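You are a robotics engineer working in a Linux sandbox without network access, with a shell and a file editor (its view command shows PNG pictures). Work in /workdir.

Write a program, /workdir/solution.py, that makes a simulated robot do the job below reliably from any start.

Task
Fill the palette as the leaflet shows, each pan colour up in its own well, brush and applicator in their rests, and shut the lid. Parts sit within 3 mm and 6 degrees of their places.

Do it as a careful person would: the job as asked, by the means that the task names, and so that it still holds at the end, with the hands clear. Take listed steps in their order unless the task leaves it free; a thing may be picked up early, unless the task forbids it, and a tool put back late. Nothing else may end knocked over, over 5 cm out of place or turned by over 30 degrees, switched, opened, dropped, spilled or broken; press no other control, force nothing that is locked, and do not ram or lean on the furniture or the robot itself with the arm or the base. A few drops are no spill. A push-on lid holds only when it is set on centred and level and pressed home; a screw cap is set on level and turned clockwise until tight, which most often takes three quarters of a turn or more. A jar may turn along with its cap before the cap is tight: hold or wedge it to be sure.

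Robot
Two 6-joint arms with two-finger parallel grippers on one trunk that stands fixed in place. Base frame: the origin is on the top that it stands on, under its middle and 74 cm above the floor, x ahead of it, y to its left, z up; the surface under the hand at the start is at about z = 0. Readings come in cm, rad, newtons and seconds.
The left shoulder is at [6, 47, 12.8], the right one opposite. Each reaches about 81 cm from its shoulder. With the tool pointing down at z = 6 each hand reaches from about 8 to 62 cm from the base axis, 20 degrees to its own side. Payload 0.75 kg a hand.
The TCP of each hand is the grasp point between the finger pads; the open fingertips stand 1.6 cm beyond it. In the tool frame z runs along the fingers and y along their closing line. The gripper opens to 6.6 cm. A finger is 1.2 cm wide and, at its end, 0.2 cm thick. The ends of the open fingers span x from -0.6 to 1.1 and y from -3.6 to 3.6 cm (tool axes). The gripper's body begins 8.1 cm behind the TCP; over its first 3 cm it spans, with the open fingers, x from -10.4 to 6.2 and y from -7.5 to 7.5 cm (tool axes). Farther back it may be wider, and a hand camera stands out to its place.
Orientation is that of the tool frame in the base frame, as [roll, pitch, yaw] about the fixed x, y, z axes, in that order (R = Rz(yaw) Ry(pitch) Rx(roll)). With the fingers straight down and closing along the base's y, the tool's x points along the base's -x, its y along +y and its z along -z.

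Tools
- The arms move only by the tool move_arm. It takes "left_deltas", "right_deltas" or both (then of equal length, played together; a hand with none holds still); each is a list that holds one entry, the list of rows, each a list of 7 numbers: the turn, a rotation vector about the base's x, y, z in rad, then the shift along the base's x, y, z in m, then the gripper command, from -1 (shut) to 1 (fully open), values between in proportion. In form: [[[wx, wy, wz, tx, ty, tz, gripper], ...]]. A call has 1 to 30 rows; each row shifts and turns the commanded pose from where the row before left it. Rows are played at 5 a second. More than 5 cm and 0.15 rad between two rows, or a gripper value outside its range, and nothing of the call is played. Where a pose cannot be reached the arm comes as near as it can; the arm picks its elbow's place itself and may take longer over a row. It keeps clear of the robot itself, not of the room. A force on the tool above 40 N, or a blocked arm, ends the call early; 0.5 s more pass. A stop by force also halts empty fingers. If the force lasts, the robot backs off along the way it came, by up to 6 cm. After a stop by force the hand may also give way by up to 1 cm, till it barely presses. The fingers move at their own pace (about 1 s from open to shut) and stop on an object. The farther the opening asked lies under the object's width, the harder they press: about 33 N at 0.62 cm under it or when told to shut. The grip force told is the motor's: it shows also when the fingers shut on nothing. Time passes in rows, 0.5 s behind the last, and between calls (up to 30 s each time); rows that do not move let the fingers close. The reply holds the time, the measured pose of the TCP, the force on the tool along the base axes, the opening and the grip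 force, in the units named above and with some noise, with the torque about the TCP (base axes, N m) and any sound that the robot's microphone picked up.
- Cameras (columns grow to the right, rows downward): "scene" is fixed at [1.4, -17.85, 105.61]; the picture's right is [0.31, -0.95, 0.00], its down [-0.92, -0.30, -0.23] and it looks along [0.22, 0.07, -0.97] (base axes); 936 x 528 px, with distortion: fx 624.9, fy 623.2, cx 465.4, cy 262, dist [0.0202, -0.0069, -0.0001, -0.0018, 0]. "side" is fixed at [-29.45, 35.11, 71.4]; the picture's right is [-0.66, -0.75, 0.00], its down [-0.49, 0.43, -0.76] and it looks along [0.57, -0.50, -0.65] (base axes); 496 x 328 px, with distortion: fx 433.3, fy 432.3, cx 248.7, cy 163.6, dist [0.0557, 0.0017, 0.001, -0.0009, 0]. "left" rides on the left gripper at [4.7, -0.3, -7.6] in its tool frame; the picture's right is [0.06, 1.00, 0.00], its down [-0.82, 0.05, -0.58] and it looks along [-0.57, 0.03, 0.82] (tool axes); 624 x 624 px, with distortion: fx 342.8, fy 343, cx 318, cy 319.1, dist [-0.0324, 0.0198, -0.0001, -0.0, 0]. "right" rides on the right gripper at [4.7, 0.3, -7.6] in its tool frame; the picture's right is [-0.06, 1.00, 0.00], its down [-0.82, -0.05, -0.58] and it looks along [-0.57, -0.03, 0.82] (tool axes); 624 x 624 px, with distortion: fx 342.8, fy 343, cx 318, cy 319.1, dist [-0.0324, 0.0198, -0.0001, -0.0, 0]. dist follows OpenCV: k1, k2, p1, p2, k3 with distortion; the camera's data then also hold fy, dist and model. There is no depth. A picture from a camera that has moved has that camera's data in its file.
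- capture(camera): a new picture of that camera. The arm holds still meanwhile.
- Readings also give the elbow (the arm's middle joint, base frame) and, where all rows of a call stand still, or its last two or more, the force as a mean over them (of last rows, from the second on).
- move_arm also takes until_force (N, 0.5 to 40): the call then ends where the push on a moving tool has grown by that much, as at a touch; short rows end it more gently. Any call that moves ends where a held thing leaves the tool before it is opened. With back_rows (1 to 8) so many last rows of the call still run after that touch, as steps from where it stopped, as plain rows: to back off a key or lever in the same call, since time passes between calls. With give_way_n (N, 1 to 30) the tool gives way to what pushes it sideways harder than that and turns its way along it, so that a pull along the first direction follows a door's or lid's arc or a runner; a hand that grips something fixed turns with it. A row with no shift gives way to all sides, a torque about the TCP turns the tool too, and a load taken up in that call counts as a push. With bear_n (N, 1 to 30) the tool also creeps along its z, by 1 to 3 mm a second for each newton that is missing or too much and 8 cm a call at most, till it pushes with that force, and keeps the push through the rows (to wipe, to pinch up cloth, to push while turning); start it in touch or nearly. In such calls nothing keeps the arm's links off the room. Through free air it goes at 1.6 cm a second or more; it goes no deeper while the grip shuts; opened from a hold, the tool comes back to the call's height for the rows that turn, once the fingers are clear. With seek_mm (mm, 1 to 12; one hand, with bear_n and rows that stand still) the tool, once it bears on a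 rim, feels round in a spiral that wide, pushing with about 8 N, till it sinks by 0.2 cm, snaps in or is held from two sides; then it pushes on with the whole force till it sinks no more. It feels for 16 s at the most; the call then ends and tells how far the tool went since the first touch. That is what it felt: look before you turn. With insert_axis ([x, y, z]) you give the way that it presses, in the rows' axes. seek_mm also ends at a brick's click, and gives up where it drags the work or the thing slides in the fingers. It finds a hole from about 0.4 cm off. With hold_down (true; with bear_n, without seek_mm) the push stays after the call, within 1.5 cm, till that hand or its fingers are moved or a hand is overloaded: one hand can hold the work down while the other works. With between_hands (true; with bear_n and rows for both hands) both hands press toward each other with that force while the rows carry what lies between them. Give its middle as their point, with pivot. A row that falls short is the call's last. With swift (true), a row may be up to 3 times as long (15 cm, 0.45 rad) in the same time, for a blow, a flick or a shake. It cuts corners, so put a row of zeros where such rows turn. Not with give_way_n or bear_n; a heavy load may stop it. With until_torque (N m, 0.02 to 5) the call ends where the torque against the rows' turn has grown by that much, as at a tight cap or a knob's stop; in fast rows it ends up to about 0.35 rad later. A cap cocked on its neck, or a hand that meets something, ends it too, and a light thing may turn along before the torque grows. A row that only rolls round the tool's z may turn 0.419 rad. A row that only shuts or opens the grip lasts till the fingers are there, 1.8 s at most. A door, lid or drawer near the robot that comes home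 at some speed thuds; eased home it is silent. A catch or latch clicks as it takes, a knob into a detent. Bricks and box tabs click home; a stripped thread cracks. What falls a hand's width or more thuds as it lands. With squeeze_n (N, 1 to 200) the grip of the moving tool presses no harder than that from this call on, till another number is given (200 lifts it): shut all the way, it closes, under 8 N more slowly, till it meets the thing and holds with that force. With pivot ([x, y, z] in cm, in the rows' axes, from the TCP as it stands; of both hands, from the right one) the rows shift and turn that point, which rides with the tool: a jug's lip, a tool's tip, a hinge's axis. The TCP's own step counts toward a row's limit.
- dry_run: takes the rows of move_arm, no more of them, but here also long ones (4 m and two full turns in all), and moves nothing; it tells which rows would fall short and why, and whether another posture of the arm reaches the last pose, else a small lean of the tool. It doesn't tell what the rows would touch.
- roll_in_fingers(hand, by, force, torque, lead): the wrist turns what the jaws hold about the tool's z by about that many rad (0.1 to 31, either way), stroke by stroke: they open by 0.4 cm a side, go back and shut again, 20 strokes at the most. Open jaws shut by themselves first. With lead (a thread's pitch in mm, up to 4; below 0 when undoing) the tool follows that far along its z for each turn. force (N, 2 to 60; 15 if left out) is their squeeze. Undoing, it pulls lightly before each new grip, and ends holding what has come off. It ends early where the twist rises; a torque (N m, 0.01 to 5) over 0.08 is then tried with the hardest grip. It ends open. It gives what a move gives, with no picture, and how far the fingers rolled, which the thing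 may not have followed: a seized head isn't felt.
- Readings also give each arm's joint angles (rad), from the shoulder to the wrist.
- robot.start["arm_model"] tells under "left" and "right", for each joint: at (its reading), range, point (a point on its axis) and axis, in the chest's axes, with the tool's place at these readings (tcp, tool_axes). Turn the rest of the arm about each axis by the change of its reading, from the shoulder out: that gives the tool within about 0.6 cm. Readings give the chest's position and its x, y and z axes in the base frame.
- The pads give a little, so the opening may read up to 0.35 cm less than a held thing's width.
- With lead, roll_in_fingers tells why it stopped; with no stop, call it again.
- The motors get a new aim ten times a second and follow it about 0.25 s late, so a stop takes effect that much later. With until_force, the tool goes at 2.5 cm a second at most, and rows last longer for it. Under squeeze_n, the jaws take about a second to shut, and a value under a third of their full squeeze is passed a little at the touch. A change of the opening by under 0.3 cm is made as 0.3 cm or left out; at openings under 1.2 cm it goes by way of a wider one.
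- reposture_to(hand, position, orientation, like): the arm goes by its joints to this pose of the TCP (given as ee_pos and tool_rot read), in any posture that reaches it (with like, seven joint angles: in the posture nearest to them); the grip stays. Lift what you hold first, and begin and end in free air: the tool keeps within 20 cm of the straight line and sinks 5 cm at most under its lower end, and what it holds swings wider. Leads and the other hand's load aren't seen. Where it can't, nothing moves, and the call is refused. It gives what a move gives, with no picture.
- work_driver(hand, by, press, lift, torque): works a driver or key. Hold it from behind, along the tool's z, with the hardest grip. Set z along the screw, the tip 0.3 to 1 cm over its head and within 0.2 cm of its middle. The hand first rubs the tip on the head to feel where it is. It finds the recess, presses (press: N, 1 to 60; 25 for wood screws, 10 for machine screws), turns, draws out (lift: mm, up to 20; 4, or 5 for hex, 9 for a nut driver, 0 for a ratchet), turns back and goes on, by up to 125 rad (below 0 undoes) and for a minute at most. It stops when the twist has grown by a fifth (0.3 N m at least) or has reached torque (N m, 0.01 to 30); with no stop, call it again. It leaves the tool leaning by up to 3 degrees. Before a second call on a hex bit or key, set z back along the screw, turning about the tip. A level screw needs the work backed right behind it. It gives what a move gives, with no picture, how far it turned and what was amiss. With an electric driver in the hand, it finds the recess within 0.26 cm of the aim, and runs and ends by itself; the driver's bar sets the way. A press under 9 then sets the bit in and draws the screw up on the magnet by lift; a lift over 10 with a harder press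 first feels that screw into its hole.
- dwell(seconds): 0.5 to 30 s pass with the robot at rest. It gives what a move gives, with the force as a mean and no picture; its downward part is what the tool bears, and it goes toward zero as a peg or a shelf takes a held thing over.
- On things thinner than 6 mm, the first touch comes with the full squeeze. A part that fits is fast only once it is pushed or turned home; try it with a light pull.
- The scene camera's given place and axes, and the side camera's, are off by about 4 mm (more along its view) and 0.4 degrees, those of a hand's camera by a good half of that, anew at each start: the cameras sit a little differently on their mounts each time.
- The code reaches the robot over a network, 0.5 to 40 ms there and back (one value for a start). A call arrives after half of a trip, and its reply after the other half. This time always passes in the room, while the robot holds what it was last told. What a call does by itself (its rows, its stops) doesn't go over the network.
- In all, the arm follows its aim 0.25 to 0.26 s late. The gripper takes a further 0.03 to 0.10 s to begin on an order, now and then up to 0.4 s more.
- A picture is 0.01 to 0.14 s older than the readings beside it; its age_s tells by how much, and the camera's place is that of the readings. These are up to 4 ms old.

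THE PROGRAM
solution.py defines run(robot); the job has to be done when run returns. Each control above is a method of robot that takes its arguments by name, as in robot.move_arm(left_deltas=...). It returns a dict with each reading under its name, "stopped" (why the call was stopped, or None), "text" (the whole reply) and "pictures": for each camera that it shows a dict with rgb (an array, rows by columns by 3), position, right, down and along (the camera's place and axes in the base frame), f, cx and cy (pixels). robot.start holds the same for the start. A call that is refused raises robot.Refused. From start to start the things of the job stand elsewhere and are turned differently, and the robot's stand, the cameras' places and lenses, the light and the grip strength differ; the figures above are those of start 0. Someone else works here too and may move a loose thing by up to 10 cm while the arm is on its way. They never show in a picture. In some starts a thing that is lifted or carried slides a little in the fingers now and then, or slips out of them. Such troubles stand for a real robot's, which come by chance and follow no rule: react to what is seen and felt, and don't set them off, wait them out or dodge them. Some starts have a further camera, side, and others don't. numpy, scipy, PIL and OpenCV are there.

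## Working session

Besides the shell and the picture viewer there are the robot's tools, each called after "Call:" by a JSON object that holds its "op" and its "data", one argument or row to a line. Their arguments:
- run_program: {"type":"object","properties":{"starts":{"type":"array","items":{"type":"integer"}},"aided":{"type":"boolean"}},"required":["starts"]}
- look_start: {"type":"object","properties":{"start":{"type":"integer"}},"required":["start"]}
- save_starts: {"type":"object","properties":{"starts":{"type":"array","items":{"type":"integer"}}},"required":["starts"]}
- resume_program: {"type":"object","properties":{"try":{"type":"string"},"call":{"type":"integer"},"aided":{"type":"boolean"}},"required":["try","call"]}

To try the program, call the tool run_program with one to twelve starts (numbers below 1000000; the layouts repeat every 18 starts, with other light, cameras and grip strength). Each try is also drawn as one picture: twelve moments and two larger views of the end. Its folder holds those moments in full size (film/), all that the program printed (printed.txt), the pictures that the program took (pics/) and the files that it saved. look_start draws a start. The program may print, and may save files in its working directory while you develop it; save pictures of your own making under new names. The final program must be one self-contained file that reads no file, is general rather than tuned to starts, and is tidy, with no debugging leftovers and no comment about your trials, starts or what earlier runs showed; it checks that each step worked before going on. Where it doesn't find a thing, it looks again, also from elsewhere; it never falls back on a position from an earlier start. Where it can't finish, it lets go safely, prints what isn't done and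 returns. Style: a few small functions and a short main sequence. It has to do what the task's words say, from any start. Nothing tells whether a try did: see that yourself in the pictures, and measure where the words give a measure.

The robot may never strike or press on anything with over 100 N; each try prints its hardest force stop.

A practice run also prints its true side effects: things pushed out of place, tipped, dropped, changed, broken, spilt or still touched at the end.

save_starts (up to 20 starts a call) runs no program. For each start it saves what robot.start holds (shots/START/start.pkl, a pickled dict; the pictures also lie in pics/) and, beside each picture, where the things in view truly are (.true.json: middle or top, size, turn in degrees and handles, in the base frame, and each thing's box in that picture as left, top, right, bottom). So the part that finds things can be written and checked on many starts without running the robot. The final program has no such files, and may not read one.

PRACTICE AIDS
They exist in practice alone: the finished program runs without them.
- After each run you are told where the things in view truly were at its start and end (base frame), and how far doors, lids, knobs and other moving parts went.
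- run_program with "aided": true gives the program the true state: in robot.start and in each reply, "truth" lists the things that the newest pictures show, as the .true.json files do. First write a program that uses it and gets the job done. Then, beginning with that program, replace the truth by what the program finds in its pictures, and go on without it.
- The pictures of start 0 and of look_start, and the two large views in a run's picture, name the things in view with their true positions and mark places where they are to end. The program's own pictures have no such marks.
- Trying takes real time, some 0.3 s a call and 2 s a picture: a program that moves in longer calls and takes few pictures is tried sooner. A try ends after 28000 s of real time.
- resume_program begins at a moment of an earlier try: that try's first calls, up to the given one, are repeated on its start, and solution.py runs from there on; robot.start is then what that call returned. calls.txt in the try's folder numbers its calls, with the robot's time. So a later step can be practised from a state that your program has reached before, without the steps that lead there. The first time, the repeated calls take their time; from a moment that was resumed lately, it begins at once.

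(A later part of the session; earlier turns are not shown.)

```bash
cd /workdir; cat src/b_shapes.py src/c_view.py src/d_fit.py src/e_find.py
```

```text
# ---------------------------------------------------------------- shapes

def edges_of(rings, creases=(), upright=True, spacing=0.35):
    """Points along the edges of a solid that is given as a stack of anticlockwise polygons.

    Each comes with its edge's direction and the normals of the two faces that meet there.
    An edge shows where one of these faces the camera; a crease shows also where both do.
    """
    rings = np.array(rings, float)
    around, along = np.roll(rings, -1, 1) - rings, np.diff(rings, axis=0)
    faces = np.cross(around[1:] + around[:-1], along)
    lid = np.cross(around[:1], np.roll(around[:1], -1, 1))
    last = lid if along.sum(0)[0] @ lid[0, 0] > 1e-6 else -lid
    crease = np.isin(np.arange(len(rings)), creases)[:, None, None] + 0 * rings
    edges = np.stack([rings, around, np.vstack([-lid, faces]), np.vstack([faces, last]), crease], -2)
    if upright:
        edges = np.vstack([edges, np.stack([rings[:-1], along, np.roll(faces, 1, 1), faces, 0 * along], -2)])
    edges = edges.reshape(-1, 5, 3)
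    counts = np.ceil(norm(edges[:, 1], axis=1) / spacing).astype(int)
    edges = np.repeat(edges, counts, 0)
    edges[:, 0] += edges[:, 1] * np.concatenate([(np.arange(n) + 1.5) / (n + 2) for n in counts])[:, None]
    edges[:, 1:4] = unit(edges[:, 1:4])
    return edges


def stack(outline, profile, centre=(0, 0)):
    """Rings of a solid whose outline is scaled to each (height, size) of the profile."""
    return np.array([np.c_[centre + outline * size, np.full(len(outline), z)] for z, size in profile])


BLOCK = np.array([[1, -1], [1, 1], [-1, 1], [-1, -1]])
CIRCLE = np.array([[np.cos(angle), np.sin(angle)] for angle in np.arange(28) * np.pi / 14]) * 1.003


class Shape:
    """A kind of part. Its origin is its middle; the fingers close along its y.

    turns is its symmetry, seat its height over the floor where it belongs, tip_depth how far the fingertips
    reach below its middle, and twist how far from square they may close on it.
    """

    def __init__(self, rings, creases, half, turns, seat, tip_depth=0.0, twist=0.0):
        self.edges, self.half = edges_of(rings, creases), np.array(half)
        self.seat, self.tip_depth = seat, tip_depth
        self.turns = turn(Z, np.arange(turns) * 2 * np.pi / turns)
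        yaws, self.twists = grid(np.arange(turns) * 2 * np.pi / turns, np.unique([-twist, 0, twist])).T
        self.starts = turn(Z, yaws + self.twists)


STICK_PROFILE = [(-5.5, 0.3), (-4.4, 0.38), (-3.6, 0.455), (3.6, 0.455), (4.4, 0.38), (5.5, 0.3)]
SQUARE = Shape(stack(BLOCK, [(-0.685, 1.485), (0.685, 1.485)]), [1], (1.5, 1.5, 0.7), 4, 0.7, twist=15 * DEG)
ROUND = Shape(stack(CIRCLE, [(-0.685, 1.89), (0.685, 1.89)]), [1], (1.9, 1.9, 0.7), 24, 0.7)
STICK = Shape(stack(CIRCLE[::2], STICK_PROFILE)[..., [2, 0, 1]], [1, 2, 3, 4], (5.6, 0.45, 0.45), 2, 1.05, 0.33)

FLOOR, WALL, PALETTE_HALF = 0.9, 0.56, np.array([15.2, 7.4, 1.3])
TRAY_FLOOR, TRAY_HALF = 0.4, np.array([13, 10.5, 1.7])
SQUARE_WELLS = [(4.6 * column - 12, y) for y in (4.4, -0.35) for column in range(5)]
ROUND_WELLS = [(11.7, 4.55), (11.7, -0.7)]
RESTS = [(-7.05, -5.03), (6.95, -5.03)]
HINGE, LID_LENGTH, LID_DEPTH, LID_OPEN = shift(0, 7.58, 1.6), 15.1, 2.0, 119 * DEG


def palette_edges():
    def well(outline, centre, outer, inner, height):
        return stack(outline, [(FLOOR, outer), (FLOOR + height, outer), (FLOOR + height, inner), (FLOOR, inner)], centre)

    def post(centre, half, height):
        return stack(BLOCK * half, [(FLOOR, 1), (FLOOR + height, 1)], centre)
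    wells = [well(BLOCK, centre, 1.857, 1.556, WALL) for centre in SQUARE_WELLS]
    wells += [well(CIRCLE, centre, 2.31, 1.955, 0.51) for centre in ROUND_WELLS]
    posts = [post((x + dx, y), (0.15, 0.7), 1.27) for x, y in RESTS for dx in (-5.9, 5.9)]
    posts += [post((x + dx, y + dy), (0.3, 0.145), 1.19) for x, y in RESTS for dx, dy in BLOCK * (2.8, 0.655)]
    return np.vstack([edges_of(rings, upright=False) for rings in wells] + [edges_of(rings) for rings in posts])


PALETTE = palette_edges()
TRAY = edges_of(stack(BLOCK * TRAY_HALF[:2], [(1.55, 1), (1.7, 1)]), spacing=0.7)
TIP, TIP_X = 1.6, 0.36


def finger(gap, side, length, spread=0.0):
    """Rings of the wedge at a finger's end, in the tool frame."""
    rings = []
    for back in (length, 0):
        half_x, thickness = 0.507 + (0.189 + spread) * back, 0.19 + 0.39 * back
        centre = TIP_X + 0.021 * back, side * (gap + thickness) / 2
        rings.append(stack(BLOCK * (half_x, thickness / 2), [(TIP - back, 1)], centre)[0])
    return np.array(rings)


# ---------------------------------------------------------------- pictures

MAP_CORNER, MAP_SIZE, MAP_SCALE = np.array([0, -70]), (62, 112), 5
CHANNELS = np.array([[1 / 3, 1, 0.5], [1 / 3, -1, 0.5], [1 / 3, 0, -1]], np.float32)


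class View:
    """A picture, the pose it was taken from, and the solids (clouds of corners) that hide parts of it."""

    def __init__(self, picture, pose, blockers=(), white=None):
        self.picture, self.pose, self.blockers, self.white = picture, pose, list(blockers), white
        self.rgb = picture['rgb'].astype(np.float32)
        self.smooth = cv2.GaussianBlur(self.rgb @ CHANNELS, (0, 0), 0.7)

    def project(self, points, camera=None):
        lens = self.picture
        x, y, depth = np.moveaxis(apply(inv(self.pose if camera is None else camera), points), -1, 0)
        x, y = x / np.maximum(depth, 0.5), y / np.maximum(depth, 0.5)
        k1, k2, p1, p2 = lens['dist'][:4]
        r2 = np.minimum(x * x + y * y, 2.5)
        radial = 1 + k1 * r2 + k2 * r2 * r2 + 2 * (p1 * y + p2 * x)
        return np.stack([lens['f'] * (x * radial + p2 * r2) + lens['cx'],
                         lens['fy'] * (y * radial + p1 * r2) + lens['cy']], -1)

    def slopes(self, border):
        """Relative change of each channel along the columns and the rows, with an empty border."""
        soft = cv2.GaussianBlur(self.smooth, (0, 0), 0.8)
        slopes = np.stack(np.gradient(soft, axis=(1, 0)), -1) / (soft[..., :1, None] + 15)
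        return np.pad(slopes, [(border, border)] * 2 + [(0, 0)] * 2)

    def open_sight(self, blockers=()):
        """1 where the picture shows what lies behind the blockers, else 0."""
        mask = np.zeros(self.rgb.shape[:2], np.uint8)
        mask[2:-2, 2:-2] = 1
        for corners in [*self.blockers, *blockers]:
            cv2.fillConvexPoly(mask, cv2.convexHull(self.project(corners).round().astype(np.int32)), 0)
        return mask

    def from_above(self, height, blockers=()):
        """The picture redrawn as a map of the table at that height (rows along x), and where it holds."""
        pixels = self.project(map_points(height))
        mask = self.open_sight(blockers)
        blurred = cv2.GaussianBlur(self.rgb, (0, 0), 0.1 * self.picture['f'] / self.pose[2, 3] / MAP_SCALE + 0.3)
        return sample(blurred, pixels), sample(mask, pixels) > 0


def map_points(height):
    x, y = (np.arange(size * MAP_SCALE) / MAP_SCALE + corner for size, corner in zip(MAP_SIZE, MAP_CORNER))
    return grid(x, y, [height]).reshape(len(x), len(y), 3)


def sample(image, pixels):
    return cv2.remap(image, pixels.astype(np.float32), None, cv2.INTER_LINEAR)


def seen_edges(view, edges, pose, mask):
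    """The edge points that the view shows: in the solid's frame, as pixels, their outward normals,
    and which of them lie on the outline."""
    to_eye = (inv(pose) @ view.pose)[:3, 3] - edges[:, 0]
    facing = np.einsum('ijk,ik->ji', edges[:, 2:4], to_eye) / norm(to_eye, axis=1)
    outline = facing[0] * facing[1] < 0
    keep = outline | ((facing.min(0) > 0.3) & (edges[:, 4, 0] > 0))
    points, along, face, other_face, _ = np.moveaxis(edges[keep], 1, 0)
    pixels, ahead, outside = view.project(apply(pose, np.array([
        points, points + 0.01 * along, points + 0.01 * (face + other_face)])))
    normals = unit((ahead - pixels) @ [[0, 1], [-1, 0]])
    normals *= np.where(((outside - pixels) * normals).sum(1) > 0, 1, -1)[:, None]
    shown = sample(mask, pixels[None] + normals * np.array([-1, 3])[:, None, None]).all(0) if len(points) else []
    return points[shown], pixels[shown], normals[shown], outline[keep][shown]


def contrast(change, dark):
    """Strength of a change of colour; round a dark solid only a step up in brightness counts."""
    return change[..., 0] if dark else norm(change, axis=-1)


def best_shift(slopes, pixels, normals, reach, dark):
    """The score and the shift, up to reach pixels, that lays most edge points on edges of the picture."""
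    votes, thin = 0, len(pixels) // 200 + 1
    for (u, v), normal in zip(pixels[::thin].round().astype(int), normals[::thin].astype(np.float32)):
        patch = slopes[v:v + 2 * reach + 1, u:u + 2 * reach + 1]
        across, along = (contrast(patch @ way, dark) for way in (normal, normal[::-1] * np.float32([1, -1])))
        votes = votes + np.tanh(30 * np.maximum(across - np.abs(along), 0)) * thin
    _, top, _, where = cv2.minMaxLoc(cv2.GaussianBlur(votes, (0, 0), 1))
    return top / (len(pixels) + 10), np.array(where) - reach


def nearest_edges(view, pixels, normals, radius, dark):
    """The strongest edge within the radius along each normal, and whether there is one."""
    steps = np.arange(-radius - 1, radius + 1.1, 0.5)
    profile = sample(view.smooth, pixels[:, None] + steps[:, None] * normals[:, None])
    strength = contrast(profile[:, 2:] - profile[:, :-2], dark) / (profile[..., :1].mean(1) + 15)
    before, peak, after = strength[:, :-2], strength[:, 1:-1], strength[:, 2:]
    offsets = steps[2:-2] + 0.25 * (before - after) / np.minimum(before - 2 * peak + after, -1e-9)
    merit = np.where((peak > 0.018) & (peak >= np.maximum(before, after)), peak * (1 - 0.4 * (steps[2:-2] / radius) ** 2), 0)
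    best = np.arange(len(pixels)), merit.argmax(1)
    return pixels + np.clip(offsets[best], -radius, radius)[:, None] * normals, merit[best] > 0


def softened(residuals, scale):
    return residuals / np.sqrt(1 + (residuals / scale) ** 2)


class Fit:
    """A solid's pose, fitted to the edges in a view.

    slack is how far the pose may be from the best of the guesses (x, y, z, turns about them, in the solid's
    frame), reach how many pixels it may be off. support is the share of its visible outline that was found.
    """

    def __init__(self, view, edges, guesses, slack, reach, dark=False, blockers=()):
        mask, slopes = view.open_sight(blockers), view.slopes(reach)
        self.view, self.mask, self.support, self.count = view, mask, 0, 0
        tries = [(guess, *seen_edges(view, edges, guess, mask)[:3]) for guess in np.reshape(guesses, (-1, 4, 4))]
        tries = [(*best_shift(slopes, *t[2:], reach, dark), *t) for t in tries if len(t[1]) >= 10]
        if not tries:
            return
        _, moved, guess, points, pixels, normals = max(tries, key=lambda t: t[0])
        found, sharp, step = pixels + moved, np.ones(len(points)), np.zeros(6)

        def misfit(step):
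            return sharp * ((view.project(apply(guess @ pose_of(step * slack), points)) - found) * normals).sum(1)
        for scale, radius in ((50, 5), (2, 3), (1.5, 2.5), (1.2, 2.5), (1, None)):
            step = least_squares(lambda s: np.r_[softened(misfit(s), scale), s], step, method='lm', xtol=1e-4, ftol=1e-4).x
            self.pose = guess @ pose_of(step * slack)
            if radius:
                points, pixels, normals, outline = seen_edges(view, edges, self.pose, mask)
                if outline.sum() < 10:
                    return
                found, sharp = nearest_edges(view, pixels, normals, radius, dark)
        self.points, self.hits = points, sharp & (np.abs(misfit(step)) < 1.5)
        self.count, self.support = self.hits.sum(), self.hits[outline].mean()


# ---------------------------------------------------------------- finding things

def tones(rgb, white):
    """Log brightness, red against green, and yellow against blue."""
    return np.log(rgb / white + 0.08).astype(np.float32) @ CHANNELS


def white_of(view):
    """The colour that the white trays and palette have for this camera."""
    picture, valid = view.from_above(1)
    pixels = picture[valid]
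    low, high = np.percentile(pixels.min(1), [90, 97])
    return pixels[(pixels.min(1) >= low) & (pixels.min(1) <= high)].mean(0)


def unlikeness(tone, wanted):
    """The squared distance of a tone from the wanted one, which may lie in shadow."""
    change = tone - np.float32(wanted)
    spread = 0.055 + 0.22 * np.hypot(*wanted[1:])
    light = change[..., 0] / np.where(change[..., 0] < 0, 0.6, 0.35)
    return light ** 2 + (change[..., 1] ** 2 + change[..., 2] ** 2) / spread ** 2


def beyond(points, half):
    """Signed distance of points from a centred box."""
    excess = np.abs(points) - half
    return norm(np.maximum(excess, 0), axis=-1) + np.minimum(excess.max(-1), 0)


def best_match(scores, distance, size, band, yaws, allowed):
    """Where on a map of scores a figure, given by its signed distance, stands out most from the band round it."""
    span = np.arange(-int(size * MAP_SCALE), int(size * MAP_SCALE) + 1) / MAP_SCALE
    best = (-1, None)
    for yaw in yaws:
        away = distance(grid(span, span) @ turn(Z, yaw)[:2, :2]).reshape(len(span), -1)
        inside, around = away < 0, (away > band[0]) & (away < band[1])
        response = cv2.filter2D(scores, -1, inside / inside.sum() - around / around.sum(), borderType=cv2.BORDER_CONSTANT)
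        _, top, _, (column, row) = cv2.minMaxLoc(response, allowed.astype(np.uint8))
        if top > best[0] and row >= 0:
            best = top, shift(*(MAP_CORNER + np.array([row, column]) / MAP_SCALE), 0) @ turn(Z, yaw)
    return best


def spot_palette(view):
    """The palette's rough pose, from the pattern of its dark wells."""
    def from_walls(points):
        squares = np.abs(points[:, None] - SQUARE_WELLS).max(-1).min(1) - 1.7
        rounds = norm(points[:, None] - ROUND_WELLS, axis=-1).min(1) - 2.13
        nearest = np.minimum(squares, rounds)
        return np.where(nearest < -0.25, 9, nearest - 0.25)
    picture, valid = view.from_above(FLOOR + 0.3)
    light = np.log(picture.mean(-1) + 15)
    dark = np.clip(cv2.morphologyEx(light, cv2.MORPH_BLACKHAT, np.ones((7, 7))), 0, 0.4) * valid
    return best_match(dark, from_walls, 16, (0.1, 0.4), np.arange(0, 360, 2.5) * DEG, valid)


def spot_trays(pale, allowed):
    """The poses of the two trays, from the pale rims that a map shows."""
    def from_rim(points):
        away = beyond(points, TRAY_HALF[:2])
        return np.where(away < -2.5, 9, away)
    trays = []
    for _ in range(2):
        trays.append(best_match(pale, from_rim, 19, (0, 1.5), np.arange(0, 180, 2) * DEG, allowed)[1])
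        allowed = allowed & (map_distance(trays[-1], TRAY_HALF) > 8)
    return trays


def map_distance(pose, half):
    """How far each point of the map lies outside the footprint of a level box."""
    return beyond(apply(inv(pose), map_points(0))[..., :2], half[:2])


def map_table(view, palette, solids):
    """The trays, and for each point of the map the room to the nearest clutter. The solids are no clutter."""
    picture, valid = view.from_above(1)
    tone = tones(picture, view.white)
    table = np.median(tone[map_distance(palette @ shift(0, -10, 0), (15, 1.5)) < 0], 0)
    change = tone - table
    pale = np.clip(1 - norm(tone[..., 1:], axis=-1) / norm(table[1:]), 0, 0.5) + np.clip(2 * change[..., 0], 0, 0.5)
    known = valid & ~view.from_above(1, solids)[1]
    trays = spot_trays(np.where(valid & ~known, pale, 0.4).astype(np.float32), map_distance(palette, PALETTE_HALF) > 8)
    for tray in trays:
        known |= map_distance(tray, TRAY_HALF) < 1.5
    bare = valid & (norm(change[..., 1:], axis=-1) < 0.09) & (np.abs(change[..., 0] + 0.15) < 0.45)
    disc = cv2.getStructuringElement(cv2.MORPH_ELLIPSE, (6 * MAP_SCALE + 1,) * 2)
    free = cv2.morphologyEx(cv2.medianBlur((bare | known).astype(np.uint8), 9), cv2.MORPH_CLOSE, disc)
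    return trays, cv2.distanceTransform(free, cv2.DIST_L2, 5) / MAP_SCALE


TONES = dict(cream=(0.08, 0.02, 0.15), gold=(-0.35, 0.2, 0.86), brown=(-0.75, 0.31, 0.35), green=(-0.64, -0.5, 0.27),
             blue=(-0.56, -0.36, -0.76), black=(-1.1, -0.01, -0.04), purple=(-0.44, 0.37, -0.48),
             red=(-0.76, 1.05, 0.45), teal=(-0.53, -0.88, -0.48), grey=(-0.3, -0.03, -0.06),
             pink=(-0.13, 0.42, 0.01), orange=(-0.38, 0.54, 0.79), brush=(-0.6, 0.33, -0.48), applicator=(-0.5, 0.24, 0.9))
BARE = (0.1, 0, 0)
SHAPES = dict.fromkeys(TONES, SQUARE) | dict(pink=ROUND, orange=ROUND, brush=STICK, applicator=STICK)


def spot_part(name, tone, valid, allowed):
    """How well, and where, a map of tones shows a patch of the part's colour and outline."""
    scores = (np.exp(-0.5 * unlikeness(tone, TONES[name])) * valid).astype(np.float32)
    if SHAPES[name] is STICK:
        return best_match(scores, lambda p: beyond(p, (3.5, 0.35)), 5.5, (0.4, 1.2), np.arange(0, 180, 6) * DEG, allowed)
    radius = SHAPES[name].half[0]
    return best_match(scores, lambda p: norm(p, axis=1) - radius + 0.1, 4, (1.0, 1.7), [0], allowed)


def shows_colour(fit, part):
    """Whether the top of a fitted solid is in sight and has the part's colour, for the light on the floor round it."""
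    view, half = fit.view, part.shape.half
    top = view.project(apply(fit.pose, grid(*[np.linspace(-0.6, 0.6, 7)] * 2, [0.9]) * half))[None]
    floor = view.project(apply(fit.pose, np.c_[np.sign(CIRCLE) * np.minimum(1, 1.5 * np.abs(CIRCLE)) * (half[:2] + 0.8),
                                               np.full(len(CIRCLE), -half[2])]))[None]
    shown = sample(fit.mask, top) > 0
    if shown.mean() < 0.6:
        return False
    light = np.percentile((sample(view.rgb, floor) / view.white).max(-1), 75)
    tone = fit.tone = np.median(tones(sample(view.rgb, top)[shown], view.white * light), 0)
    rivals = [BARE] + [TONES[name] for name in TONES if SHAPES[name] is part.shape]
    return min(rivals, key=lambda rival: unlikeness(tone, rival)) == TONES[part.name]


def fit_part(view, part, guesses, slack, reach, blockers=()):
    """The part's outline, fitted within reach (cm) of the guesses."""
    distance = norm(np.reshape(guesses, (-1, 4, 4))[0, :3, 3] - view.pose[:3, 3])
    return Fit(view, part.shape.edges, guesses, slack, int(reach * view.picture['f'] / distance) + 2, False, blockers)


def spots_of(view, part, allowed, blockers):
    """Places on the map where a view shows the part's colour and outline, the likeliest first."""
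    picture, valid = view.from_above(2 * part.shape.half[2] + TRAY_FLOOR, blockers)
    light = cv2.morphologyEx((picture / view.white).max(-1), cv2.MORPH_CLOSE, np.ones((5 * MAP_SCALE,) * 2))
    tone = tones(picture, view.white * np.maximum(light, 0.4)[..., None])
    for _ in range(3):
        score, spot = spot_part(part.name, tone, valid, allowed & valid)
        if score < 0.15:
            return
        yield spot
        allowed = allowed & (map_distance(spot, part.shape.half) > 1)


def lid_angle_in(view, palette):
    """The angle at which the lid's pink walls explain most of the picture beside the palette's own pink rim."""
    tone = tones(view.rgb, view.white)
    rim = [corners_of(palette @ shift(*middle * PALETTE_HALF), PALETTE_HALF * (1 - middle ** 2) + 0.6)
           for middle in np.array([[1, 0, 0], [-1, 0, 0], [0, 1, 0], [0, -1, 0]])]
    evidence = np.where((tone[..., 1] > 0.25) & (np.abs(tone[..., 2]) < 0.25), 1., -1.) * view.open_sight(rim)
    depths = np.linspace(0.3, LID_DEPTH - 0.3, 6)
    walls = np.vstack([grid(np.arange(-15, 15, 0.2), [-LID_LENGTH], depths), grid([-15.1, 15.1], np.arange(-15, 0, 0.2), depths)])
    angles = np.arange(0, 126) * DEG
    pixels = view.project(apply(palette @ HINGE @ turn(X, -angles), walls))
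    return angles[sample(evidence, pixels).sum(1).argmax()]
```

```bash
cd /workdir; cat src/f_leaf.py src/g_bench.py src/h_plan.py src/i_move.py
```

```text
LEAFLET_SCALE = 1.14


def pink_frames(view):
    """Pixels of the corners of each pink four-sided outline in view, from the top left clockwise."""
    tone, lens = tones(cv2.GaussianBlur(view.rgb, (0, 0), 0.8), view.white), view.picture
    pink = ((tone[..., 1] > 0.16) & (tone[..., 2] < 0.3) & (tone[..., 0] > -1.1)).astype(np.uint8)
    for contour in cv2.findContours(pink, cv2.RETR_LIST, cv2.CHAIN_APPROX_SIMPLE)[0]:
        hull = cv2.convexHull(contour)
        corners = cv2.approxPolyDP(hull, 0.02 * cv2.arcLength(hull, True), True)[:, 0].astype(np.float32)
        if len(corners) == 4 and cv2.contourArea(hull) > 4000:
            rays = np.c_[(corners - (lens['cx'], lens['cy'])) / lens['f'], np.ones(4)] @ view.pose[:3, :3].T
            rise = rays[:, 2] / norm(rays, axis=1)
            yield np.roll(corners, -np.argmax(rise + np.roll(rise, -1)), 0)


def read_leaflet(view):
    """The leaflet's pose and the place in the palette that it shows for each part, or None."""
    frame = np.float32([[-1, 1], [1, 1], [1, -1], [-1, -1]] * PALETTE_HALF[:2])
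    for corners in pink_frames(view):
        drawing = cv2.getPerspectiveTransform(frame, corners)

        def colour_at(places, half):
            patch = np.array(places)[:, None] + grid(*[np.linspace(-1, 1, 9)] * 2) * half
            return np.median(sample(view.rgb, cv2.perspectiveTransform(patch, drawing)), 1)
        paper = colour_at([(0, -3.2)], (12, 0.3))
        homes, doubt = {}, 0
        for shape, places in ((SQUARE, SQUARE_WELLS), (ROUND, ROUND_WELLS), (STICK, RESTS)):
            names = [name for name in TONES if SHAPES[name] is shape]
            tone = tones(colour_at(places, 0.6 * shape.half[:2]), paper)
            mismatch = np.array([unlikeness(tone, TONES[name]) for name in names])
            for row, column in zip(*linear_sum_assignment(mismatch)):
                homes[names[row]] = shift(*places[column], FLOOR + shape.seat)
                doubt = max(doubt, mismatch[row, column])
        printed = np.c_[frame * LEAFLET_SCALE, np.zeros(4)]
        facing = np.arctan2(view.pose[1, 2], view.pose[0, 2]) - np.pi / 2
        fit = least_squares(lambda pose: (view.project(apply(leaning(pose), printed)) - corners).ravel(),
                            [*(view.pose[:3, 3] + 35 * view.pose[:3, 2]), facing, 1])
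        view.doubt = doubt, fit.cost
        if doubt < 9 and np.abs(fit.fun).max() < 3:
            return leaning(fit.x), homes


def leaning(pose):
    return shift(*pose[:3]) @ turn(Z, pose[3]) @ turn(X, pose[4])


# ---------------------------------------------------------------- what is known of the table

CLUTTER_HEIGHT = 7


class Part:
    """pose is None while it is not known where the part lies; hint is where to look for it first."""

    def __init__(self, name):
        self.name, self.shape = name, SHAPES[name]
        self.pose = self.hint = self.home = None
        self.seated, self.setbacks = False, 0

    def lose(self, hint):
        self.pose, self.hint, self.seated = None, hint[:2, 3], False


class Bench:
    """The arms, the poses of the things on the table, and a map of the room that other clutter leaves."""

    def __init__(self, robot):
        self.robot, self.arms = robot, [Arm(robot, 'left'), Arm(robot, 'right')]
        self.parts = [Part(name) for name in TONES]
        self.palette = self.leaflet = self.room = self.scene = None
        self.lid_angle = LID_OPEN
        self.trays, self.cradles = [], []

    def lid(self):
        pose = self.palette @ HINGE @ turn(X, -self.lid_angle)
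        return pose @ shift(0, -7.7, LID_DEPTH / 2), np.array([15.3, 7.8, LID_DEPTH / 2])

    def cards(self):
        return [] if self.leaflet is None else [(self.leaflet @ shift(0, -3.5, -3), np.array([21.5, 15.5, 3]))]

    def floor_at(self, pose):
        floors = [(self.palette, PALETTE_HALF, FLOOR + WALL)] + [(tray, TRAY_HALF, TRAY_FLOOR) for tray in self.trays]
        return max(height * (beyond((inv(floor) @ pose)[:2, 3], half[:2]) < 0) for floor, half, height in floors)

    def move_palette(self, pose):
        self.palette = pose
        for part in self.parts:
            if part.seated:
                part.pose = pose @ part.home

    def tall_things(self, floor):
        """Boxes (pose, half size) round the table up to a height, the robot's pole and feet, the leaflet and the lid."""
        return [(shift(30, 0, floor - 5), (90, 120, 5)), (shift(1, 0, 0), (5, 5, 8)), (shift(-4, 0, 0), (8, 3, 60)),
                (shift(6, 47, 0), (9, 9, 7)), (shift(6, -47, 0), (9, 9, 7)), *self.cards(), self.lid()]

    def obstacles(self, without):
        things = self.tall_things(-0.3) + [(self.palette, PALETTE_HALF)]
        for tray in self.trays:
            for side in (-1, 1):
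                things += [(tray @ shift(side * (TRAY_HALF[0] - 0.2), 0, 0), TRAY_HALF * (0, 1, 1) + (0.2, 0, 0)),
                           (tray @ shift(0, side * (TRAY_HALF[1] - 0.2), 0), TRAY_HALF * (1, 0, 1) + (0, 0.2, 0))]
        things += [(pose @ shift(side * 4.3, 0, -0.4), (1.8, 0.8, 0.7)) for pose in self.cradles for side in (-1, 1)]
        return things + [(part.pose, part.shape.half) for part in self.parts if part is not without and part.pose is not None]

    def room_at(self, points):
        cells = np.clip(((points[..., :2] - MAP_CORNER) * MAP_SCALE).astype(int), 0, np.array(self.room.shape) - 1)
        return self.room[cells[..., 0], cells[..., 1]]


# ---------------------------------------------------------------- planning

TILTS = np.arange(-40, 51, 10) * DEG
RELAY_COST, PLAY, HOVER = 3.0, 0.9, 1.5


def skin(*spans):
    """Points about 2 cm apart on the surface of a box."""
    points = grid(*(np.linspace(low, high, int((high - low) / 2.2) + 2) for low, high in spans))
    return points[np.isclose(points[..., None], spans).any((1, 2))]


BODY = np.vstack([skin((-3, 3), (-7.5, 7.5), (-10, -8.1)), skin((-3, 3), (-3, 3), (-22, -12)),
                  skin((-11, -5), (-2.1, 2.1), (-13.5, -9.6)), skin((4.2, 6.2), (-1, 1), (-9.4, -7.3))])
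LIMB = grid([0], [0], np.arange(9, 31, 3))


def tightness(bench, arm, q, gap, obstacles, loose=False):
    """How near the arm and its load come to things: 1 where just a margin is left. Loose fingers get a wide one."""
    fingers = np.vstack([finger(gap, side, back, 0.13 * (back > 3))[0]
                         for side in (-1, 1) for back in (0, 0.7, 1.5, 3, 4.5, 6.5)])
    load = apply(arm.hold, skin(*np.outer(arm.part.shape.half, (-1, 1)))) if loose and arm.part else np.zeros((0, 3))
    hand = np.vstack([fingers, BODY, load])
    upper, fore, tool = arm.links(q)
    points = np.concatenate([apply(tool, hand), apply(fore, LIMB), apply(upper, LIMB[2:])], -2)
    limbs = np.arange(points.shape[-2]) >= len(hand)
    margin = np.full(len(limbs), 1.2)
    if not loose:
        margin[:len(fingers)] = 0.15 + 0.13 * (TIP - fingers[:, 2])

    def strain(distance):
        return (margin / np.maximum(distance - 4 * limbs, 0.01)).max(-1) ** 2
    total = strain(np.maximum(bench.room_at(points), points[..., 2] - CLUTTER_HEIGHT))
    x, y, z = np.moveaxis(points, -1, 0).astype(np.float32)
    for pose, half in obstacles:
        (cx, cy, cz), (dx, dy, dz), reach = pose[:3, 3], np.abs(pose[:3, :3]) @ half, np.float32(4 + 4 * limbs)
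        near = (z < cz + dz + reach) & (np.abs(x - cx) < dx + reach) & (np.abs(y - cy) < dy + reach)
        if near.any():
            distance = np.full(near.shape, 99.)
            distance[near] = beyond(apply(inv(pose), points[near]), half)
            total += strain(distance)
    return total


def joint_room(q):
    return np.minimum(q - LOWEST, HIGHEST - q).min(-1)


def effort(bench, arm, paths, gap, obstacles, loose=False):
    """The cost of each path of tool poses (..., waypoint, 4, 4): infinite if out of reach or too tight."""
    q = arm.joints(paths)
    room = joint_room(q).min(-1)
    cost = np.full(room.shape, np.inf)
    tight = tightness(bench, arm, q[room > 0], gap, obstacles, loose).max(-1)
    cost[room > 0] = np.where(tight < 1.6, 3 * tight, np.inf)
    return cost + np.exp(-10 * np.maximum(room, 0))


def grasps(shape):
    """The tool's pose in a part's frame for each of the tilts, with the fingertips' lowest corner at the same depth."""
    tips = shift(0.3 * np.tan(TILTS), 0, 0.5 * np.abs(np.sin(TILTS)) - shape.tip_depth)
    return tips @ turn(Y, np.pi - TILTS) @ shift(-TIP_X, 0, -TIP)


def approach(tool):
    """The way to a grasp: along the tool to just above it, then straight down."""
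    near = shift(0, 0, HOVER) @ tool
    return np.stack([near @ shift(0, 0, -6), near @ shift(0, 0, -3), near, tool], -3)


def handling(bench, part, poses):
    """The cost, for each arm, pose and tilt, of taking or leaving the part."""
    awkward = (TILTS / (25 * DEG)) ** 2 * np.where(TILTS > 0, 1, 0.7)
    paths, gap = approach(poses[..., None, :, :] @ grasps(part.shape)), 2 * part.shape.half[1] + PLAY
    return awkward + np.array([effort(bench, arm, paths, gap, bench.obstacles(part)) for arm in bench.arms])


def taking(bench, part):
    """The cost, for each arm, start and tilt, of getting hold of a part; only its present hold, if it is in a hand."""
    for who, arm in enumerate(bench.arms):
        if arm.part is part:
            costs = np.full((2, 1, len(TILTS)), np.inf)
            costs[who, 0, np.abs(TILTS - np.arctan2(arm.hold[2, 0], -arm.hold[2, 2])).argmin()] = 0
            return costs
    return handling(bench, part, part.pose @ part.shape.starts) + 8 * np.abs(part.shape.twists)[:, None]


def free_spots(bench, part, arms):
    """Poses (spot, heading) on the bare table near these arms, and which of them have room for the part."""
    spots = grid(np.arange(8, 52, 2.), np.arange(-50, 31, 2.), [part.shape.half[2]])
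    poses = shift(*spots.T)[:, None] @ turn(Z, np.arange(12) * 30 * DEG)
    rim = apply(poses, grid(np.linspace(-1, 1, 5), [-1, 1], [0]) * part.shape.half)
    room = bench.room_at(rim)
    for pose, half in bench.obstacles(part)[1:] + [(tray, TRAY_HALF) for tray in bench.trays]:
        room = np.minimum(room, beyond(apply(inv(pose), rim), half))
    free = room.min(-1) > 1.8
    stretch = sum((norm(spots[:, :2] - arm.base[:2, 3], axis=1) - 35) ** 2 for arm in arms)
    nearest = np.argsort(np.where(free.any(1), stretch, np.inf))[:60:2]
    return poses[nearest], free[nearest]


class Move:
    """The cheapest next move for a part: arm, start, grasp and goal, its cost, and whether the goal is its home.

    Where no arm can bring it home in one go, it is left on the table where an arm can take it on from.
    start is a turn in the part's frame; the goal is in the palette's frame if it is the home.
    """

    def __init__(self, bench, part):
        shape, homes, take = part.shape, part.home @ part.shape.turns, taking(bench, part)
        give = handling(bench, part, bench.palette @ homes)
        direct = take.min(1) + give.min(1)
        who, tilt = np.unravel_index(direct.argmin(), direct.shape)
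        self.cost, self.goal, self.home = direct.min(), homes[give[who, :, tilt].argmin()], True
        if self.cost > RELAY_COST + take.min() + give.min() + 1:
            poses, free = free_spots(bench, part, [bench.arms[costs.min((1, 2)).argmin()] for costs in (take, give)])
            stop = np.where(free[..., None], handling(bench, part, poses), np.inf)
            onward = (stop + give.min(1)[:, None, None]).min((0, 3))
            period = 12 // min(12, len(shape.turns))
            onward = np.tile(onward.reshape(len(poses), -1, period).min(1), 12 // period)
            relay = RELAY_COST + take.min(1)[:, None, None] + stop + onward[..., None]
            if relay.min() < self.cost:
                who, spot, heading, tilt = np.unravel_index(relay.argmin(), relay.shape)
                self.cost, self.goal, self.home = relay.min(), poses[spot, heading], False
        self.arm, self.start, self.grasp = bench.arms[who], shape.starts[take[who, :, tilt].argmin()], grasps(shape)[tilt]


# ---------------------------------------------------------------- moving and looking

def travel(bench, arm, goal):
    """Brings an arm through free air to joint angles, over or round what is in the way; the other one waits aside."""
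    for other in bench.arms:
        if other is not arm and goal is not arm.aside and np.abs(other.q - other.aside).max() > 0.15:
            travel(bench, other, other.aside)
    obstacles = bench.tall_things(3)

    def strain(*path):
        return tightness(bench, arm, densify(np.array(path), 0.04), max(arm.gap, arm.opening), obstacles, True)

    def exits(q):
        backed = arm.joints(arm.tool(q) @ shift(0, 0, [-5, -10]))
        vias = [q + rise * RAISE for rise in (0, 0.12, 0.25, 0.4, 0.6)] + [*backed, *(backed + 0.25 * RAISE)]
        vias = [via for via in vias if joint_room(via) >= min(0, joint_room(q))]
        return [(via, 2 * norm(via - q) + 20 * (strain(q, via).max() - strain(q, q).max())) for via in vias]
    start, best = arm.q, (np.inf, None)
    for cost, out, back in sorted(((a + b, out, back) for out, a in exits(start) for back, b in exits(goal)),
                                  key=lambda way: way[0]):
        if cost < best[0]:
            best = min(best, (cost + 6 * strain(out, back).max(), [out, back, goal]), key=lambda way: way[0])
    if strain(start, *best[1]).max() > 3 + 2 * max(strain(start, start).max(), strain(goal, goal).max()):
        raise Setback(f'no free way was found for the {arm.side} arm')
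    arm.follow(best[1])


def look_at(bench, points, arms, height, seen=()):
    """Takes an arm's camera to where it sees the points clear of the lid, away from the postures already used."""
    leans = np.concatenate([turn(Z, way) @ turn(Y, [15 * DEG, 30 * DEG]) @ turn(Z, -way) for way in np.arange(8) * 45 * DEG])
    leans = np.concatenate([[np.eye(4)], leans])[:, None]
    tools = shift(*np.mean(points, 0)) @ leans @ turn(Z, np.arange(12) * 30 * DEG) @ shift(-2, 0, height) @ DOWN
    tools = tools.reshape(-1, 4, 4)
    lid, half = bench.lid()
    costs = []
    for arm in arms:
        eyes = (tools @ arm.mount)[:, None, None, :3, 3]
        rays = points[:, None] + np.linspace(0.03, 1, 30)[:, None] * (eyes - points[:, None])
        hidden = (beyond(apply(inv(lid), rays), half) < 0.8).any(-1).mean(-1)
        q = arm.joints(tools)
        costs.append(effort(bench, arm, tools[:, None], FULL_GAP, bench.tall_things(3), True) + 8 * hidden
                     + 10 * (1 + tools[:, 2, 2]) + 0.2 * norm(q - arm.q, axis=1)
                     + sum(4 * np.exp(-norm(tools[:, :3, :3] - before[:3, :3], axis=(1, 2)) ** 2) for before in seen))
    who, best = np.unravel_index(np.argmin(costs), np.shape(costs))
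    if not np.isfinite(costs[who][best]):
        raise Setback('no arm can look there')
    arm = arms[who]
    if not arm.part:
        arm.opening = FULL_GAP
    travel(bench, arm, arm.joints(tools[best]))
    return arm, arm.look()


def survey(bench):
    """Takes both arms aside and finds the palette, its lid, the trays and the clutter in the scene camera."""
    for arm in bench.arms:
        if arm.command is None:
            arm.regain()
        if bench.room is None:
            arm.follow([arm.q + 0.1 * RAISE, arm.aside])
        elif np.abs(arm.q - arm.aside).max() > 0.15:
            travel(bench, arm, arm.aside)
    picture = bench.robot.capture(camera='scene')['pictures']['scene']
    view = bench.scene = View(picture, camera_pose(picture))
    view.white = white_of(view)
    score, palette = spot_palette(view)
    if score < 0.08:
        raise Setback('the palette was not seen')
    if bench.palette is None or not close(palette, bench.palette, 2.5, 5 * DEG):
        bench.move_palette(palette)
    angle = lid_angle_in(view, palette)
    if abs(angle - bench.lid_angle) > 7 * DEG:
        bench.lid_angle = angle
    chart(bench)


def chart(bench):
    solids = [(bench.palette, PALETTE_HALF), bench.lid(), *bench.cards()]
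    trays, bench.room = map_table(bench.scene, bench.palette, [corners_of(pose, half + 1.5) for pose, half in solids])
    bench.trays = [next((old for old in bench.trays if norm((old - tray)[:2, 3]) < 2.5), tray) for tray in trays]


def close(pose, other, distance, angle):
    step = step_of(inv(other) @ pose)
    return norm(step[:3]) < distance and norm(step[3:]) < angle


def fit_palette(bench, view, rough, blockers=()):
    """The palette's pose in a view; a rough search also tries it turned, and a well further each way."""
    guesses, distance = [np.eye(4)], view.pose[2, 3]
    if rough:
        guesses += [*turn(Z, np.array([-6, -3, 3, 6]) * DEG), *shift([-4.6, 4.6, 0, 0], [0, 0, -4.75, 4.75], 0)]
    filled = [corners_of(part.pose, part.shape.half + 0.05) for part in bench.parts if part.seated]
    reach = (0.7 + 0.09 * distance if rough else 0.4) * view.picture['f'] / distance
    fit = Fit(view, PALETTE, bench.palette @ guesses, [2, 2, 1, 0.07, 0.07, 0.07] if rough else [0.3, 0.3, 0.3, 0.01, 0.01, 0.02],
              int(reach), True, filled + list(blockers))
    bench.last_fit = fit
    if fit.support < 0.6 or fit.count < 60:
        raise Setback('the palette was not where it was expected')
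    return fit.pose


def wells_of(bench):
    return apply(bench.palette, np.c_[SQUARE_WELLS + ROUND_WELLS + RESTS, np.full(14, FLOOR + WALL)])


def find_mount(arm, view):
    """Corrects the camera's place on the hand by the outline of the open fingers."""
    edges = np.vstack([edges_of(finger(arm.gap, side, 3.1), spacing=0.1) for side in (-1, 1)])
    depths = np.arange(-0.45, 0.61, 0.15)
    fit = Fit(View(view.picture, arm.told_mount), edges[edges[:, 0, 2] > TIP - 3], shift(-0.42 * depths, 0, depths),
              [0.2, 0.2, 0.2, 0.004, 0.004, 0.004], 20, True)
    return fit.support, inv(fit.pose) @ arm.told_mount


def calibrate(bench):
    """Finds each arm's joint offsets, camera mount and white from views of the palette in several postures."""
    sightings = []
    for who, arm in enumerate(bench.arms):
        views, mounts = [], []
        for height in (24, 18, 22):
            _, view = look_at(bench, wells_of(bench), [arm], height, [view.pose @ inv(arm.mount) for view in views])
            sightings.append((who, arm.joints(arm.read), inv(view.pose) @ fit_palette(bench, view, True)))
            views.append(view)
            mounts.append(find_mount(arm, view))
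        arm.mount = max(mounts, key=lambda mount: mount[0])[1]
        arm.white = np.median([white_of(view) for view in views], 0)

    def palette_at(unknowns):
        return shift(*unknowns[12:14], 0) @ turn(Z, unknowns[14])

    def errors(unknowns):
        offsets = unknowns[:12].reshape(2, 6)
        misses = [step_of(inv(palette_at(unknowns)) @ bench.arms[who].tool(q + offsets[who]) @ bench.arms[who].mount @ seen)
                  for who, q, seen in sightings]
        return np.r_[np.ravel(misses / np.array([0.1, 0.1, 0.1, 0.005, 0.005, 0.005])),
                     np.ravel(offsets / (np.array([0.4, 0.4, 0.5, 2, 2, 2]) * DEG))]
    fit = least_squares(errors, np.r_[np.zeros(12), bench.palette[:2, 3], yaw_of(bench.palette)], loss='soft_l1', f_scale=2)
    bench.last_fit = fit
    if np.abs(fit.fun).max() > 12:
        raise Setback('the views of the palette disagree')
    for arm, offset in zip(bench.arms, fit.x[:12].reshape(2, 6)):
        arm.offset = offset
    bench.move_palette(palette_at(fit.x))


def study_leaflet(bench):
    """Looks ahead with the right hand's camera, in one direction after another, until the leaflet is read."""
    arm = bench.arms[1]
    for x, y, heading, rise in ((22, -17, 5, 59), (19, -20, 22, 59), (20, -22, -12, 59), (26, -17, 5, 70), (20, -30, 40, 50)):
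        travel(bench, arm, arm.joints(shift(x, y, 36) @ turn(Z, heading * DEG) @ turn(Y, -rise * DEG) @ DOWN))
        reading = read_leaflet(arm.look())
        if reading:
            bench.leaflet, homes = reading
            for part in bench.parts:
                part.home = homes[part.name]
            return chart(bench)
    raise Setback('the leaflet could not be read')


def find_parts(bench, view):
    """Looks in a hand's view for all parts whose place is unknown, and corrects the trays that it shows."""
    for index, tray in enumerate(bench.trays):
        fit = Fit(view, TRAY, tray @ turn(Z, np.array([0, -2, 2]) * DEG), [1, 1, 0.1, 0.003, 0.003, 0.05], 25)
        if fit.support > 0.75 and fit.count > 90 and norm((view.pose - tray)[:2, 3]) < 22:
            bench.trays[index] = fit.pose
    allowed = (bench.room > 0) & (map_distance(view.pose @ shift(0, -8, 25), (0, 0)) < 20)
    for part in bench.parts:
        if part.pose is not None:
            allowed &= map_distance(part.pose, part.shape.half) > 0.3
    for part in bench.parts:
        if part.pose is None and all(arm.part is not part for arm in bench.arms):
            part.pose = find_part(bench, view, part, allowed)


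def find_part(bench, view, part, allowed):
    yaws = {SQUARE: np.arange(0, 90, 10), ROUND: np.zeros(1), STICK: np.arange(-6, 7, 3)}[part.shape] * DEG
    for spot in spots_of(view, part, allowed, [corners_of(*card) for card in bench.cards()]):
        floor = bench.floor_at(spot)
        cradled = part.shape is STICK and floor == TRAY_FLOOR
        guess = spot @ shift(0, 0, floor + (part.shape.seat if cradled else part.shape.half[2]))
        fit = fit_part(view, part, guess @ turn(Z, yaws), [1, 1, 0.05, 0.01, 0.01, 0.15], 1.0)
        if fit.support > 0.75 and shows_colour(fit, part):
            bench.cradles += [fit.pose] if cradled else []
            return fit.pose


def search(bench, part):
    """Looks for a part: where it was last, where the scene shows its colour, on the trays, then all over the table."""
    cards = [corners_of(*card) for card in bench.cards()]
    places = [] if part.hint is None else [part.hint]
    spots = [spot[:2, 3] for spot in spots_of(bench.scene, part, bench.room > 0, cards)]
    places += spots[:1] + [tray[:2, 3] for tray in bench.trays] + spots[1:]
    places += [place for place in grid([15., 30, 43], np.arange(-52., 30, 16)) if bench.room_at(place) > 0]
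    seen = []
    for place in places:
        with suppress(Setback):
            arm, view = look_at(bench, np.array([[*place, 1]]), bench.arms, 20, seen[-1:])
            seen.append(arm.tool())
            find_parts(bench, view)
        if part.pose is not None:
            return
    raise Setback(f'the {part.name} was not found')
```

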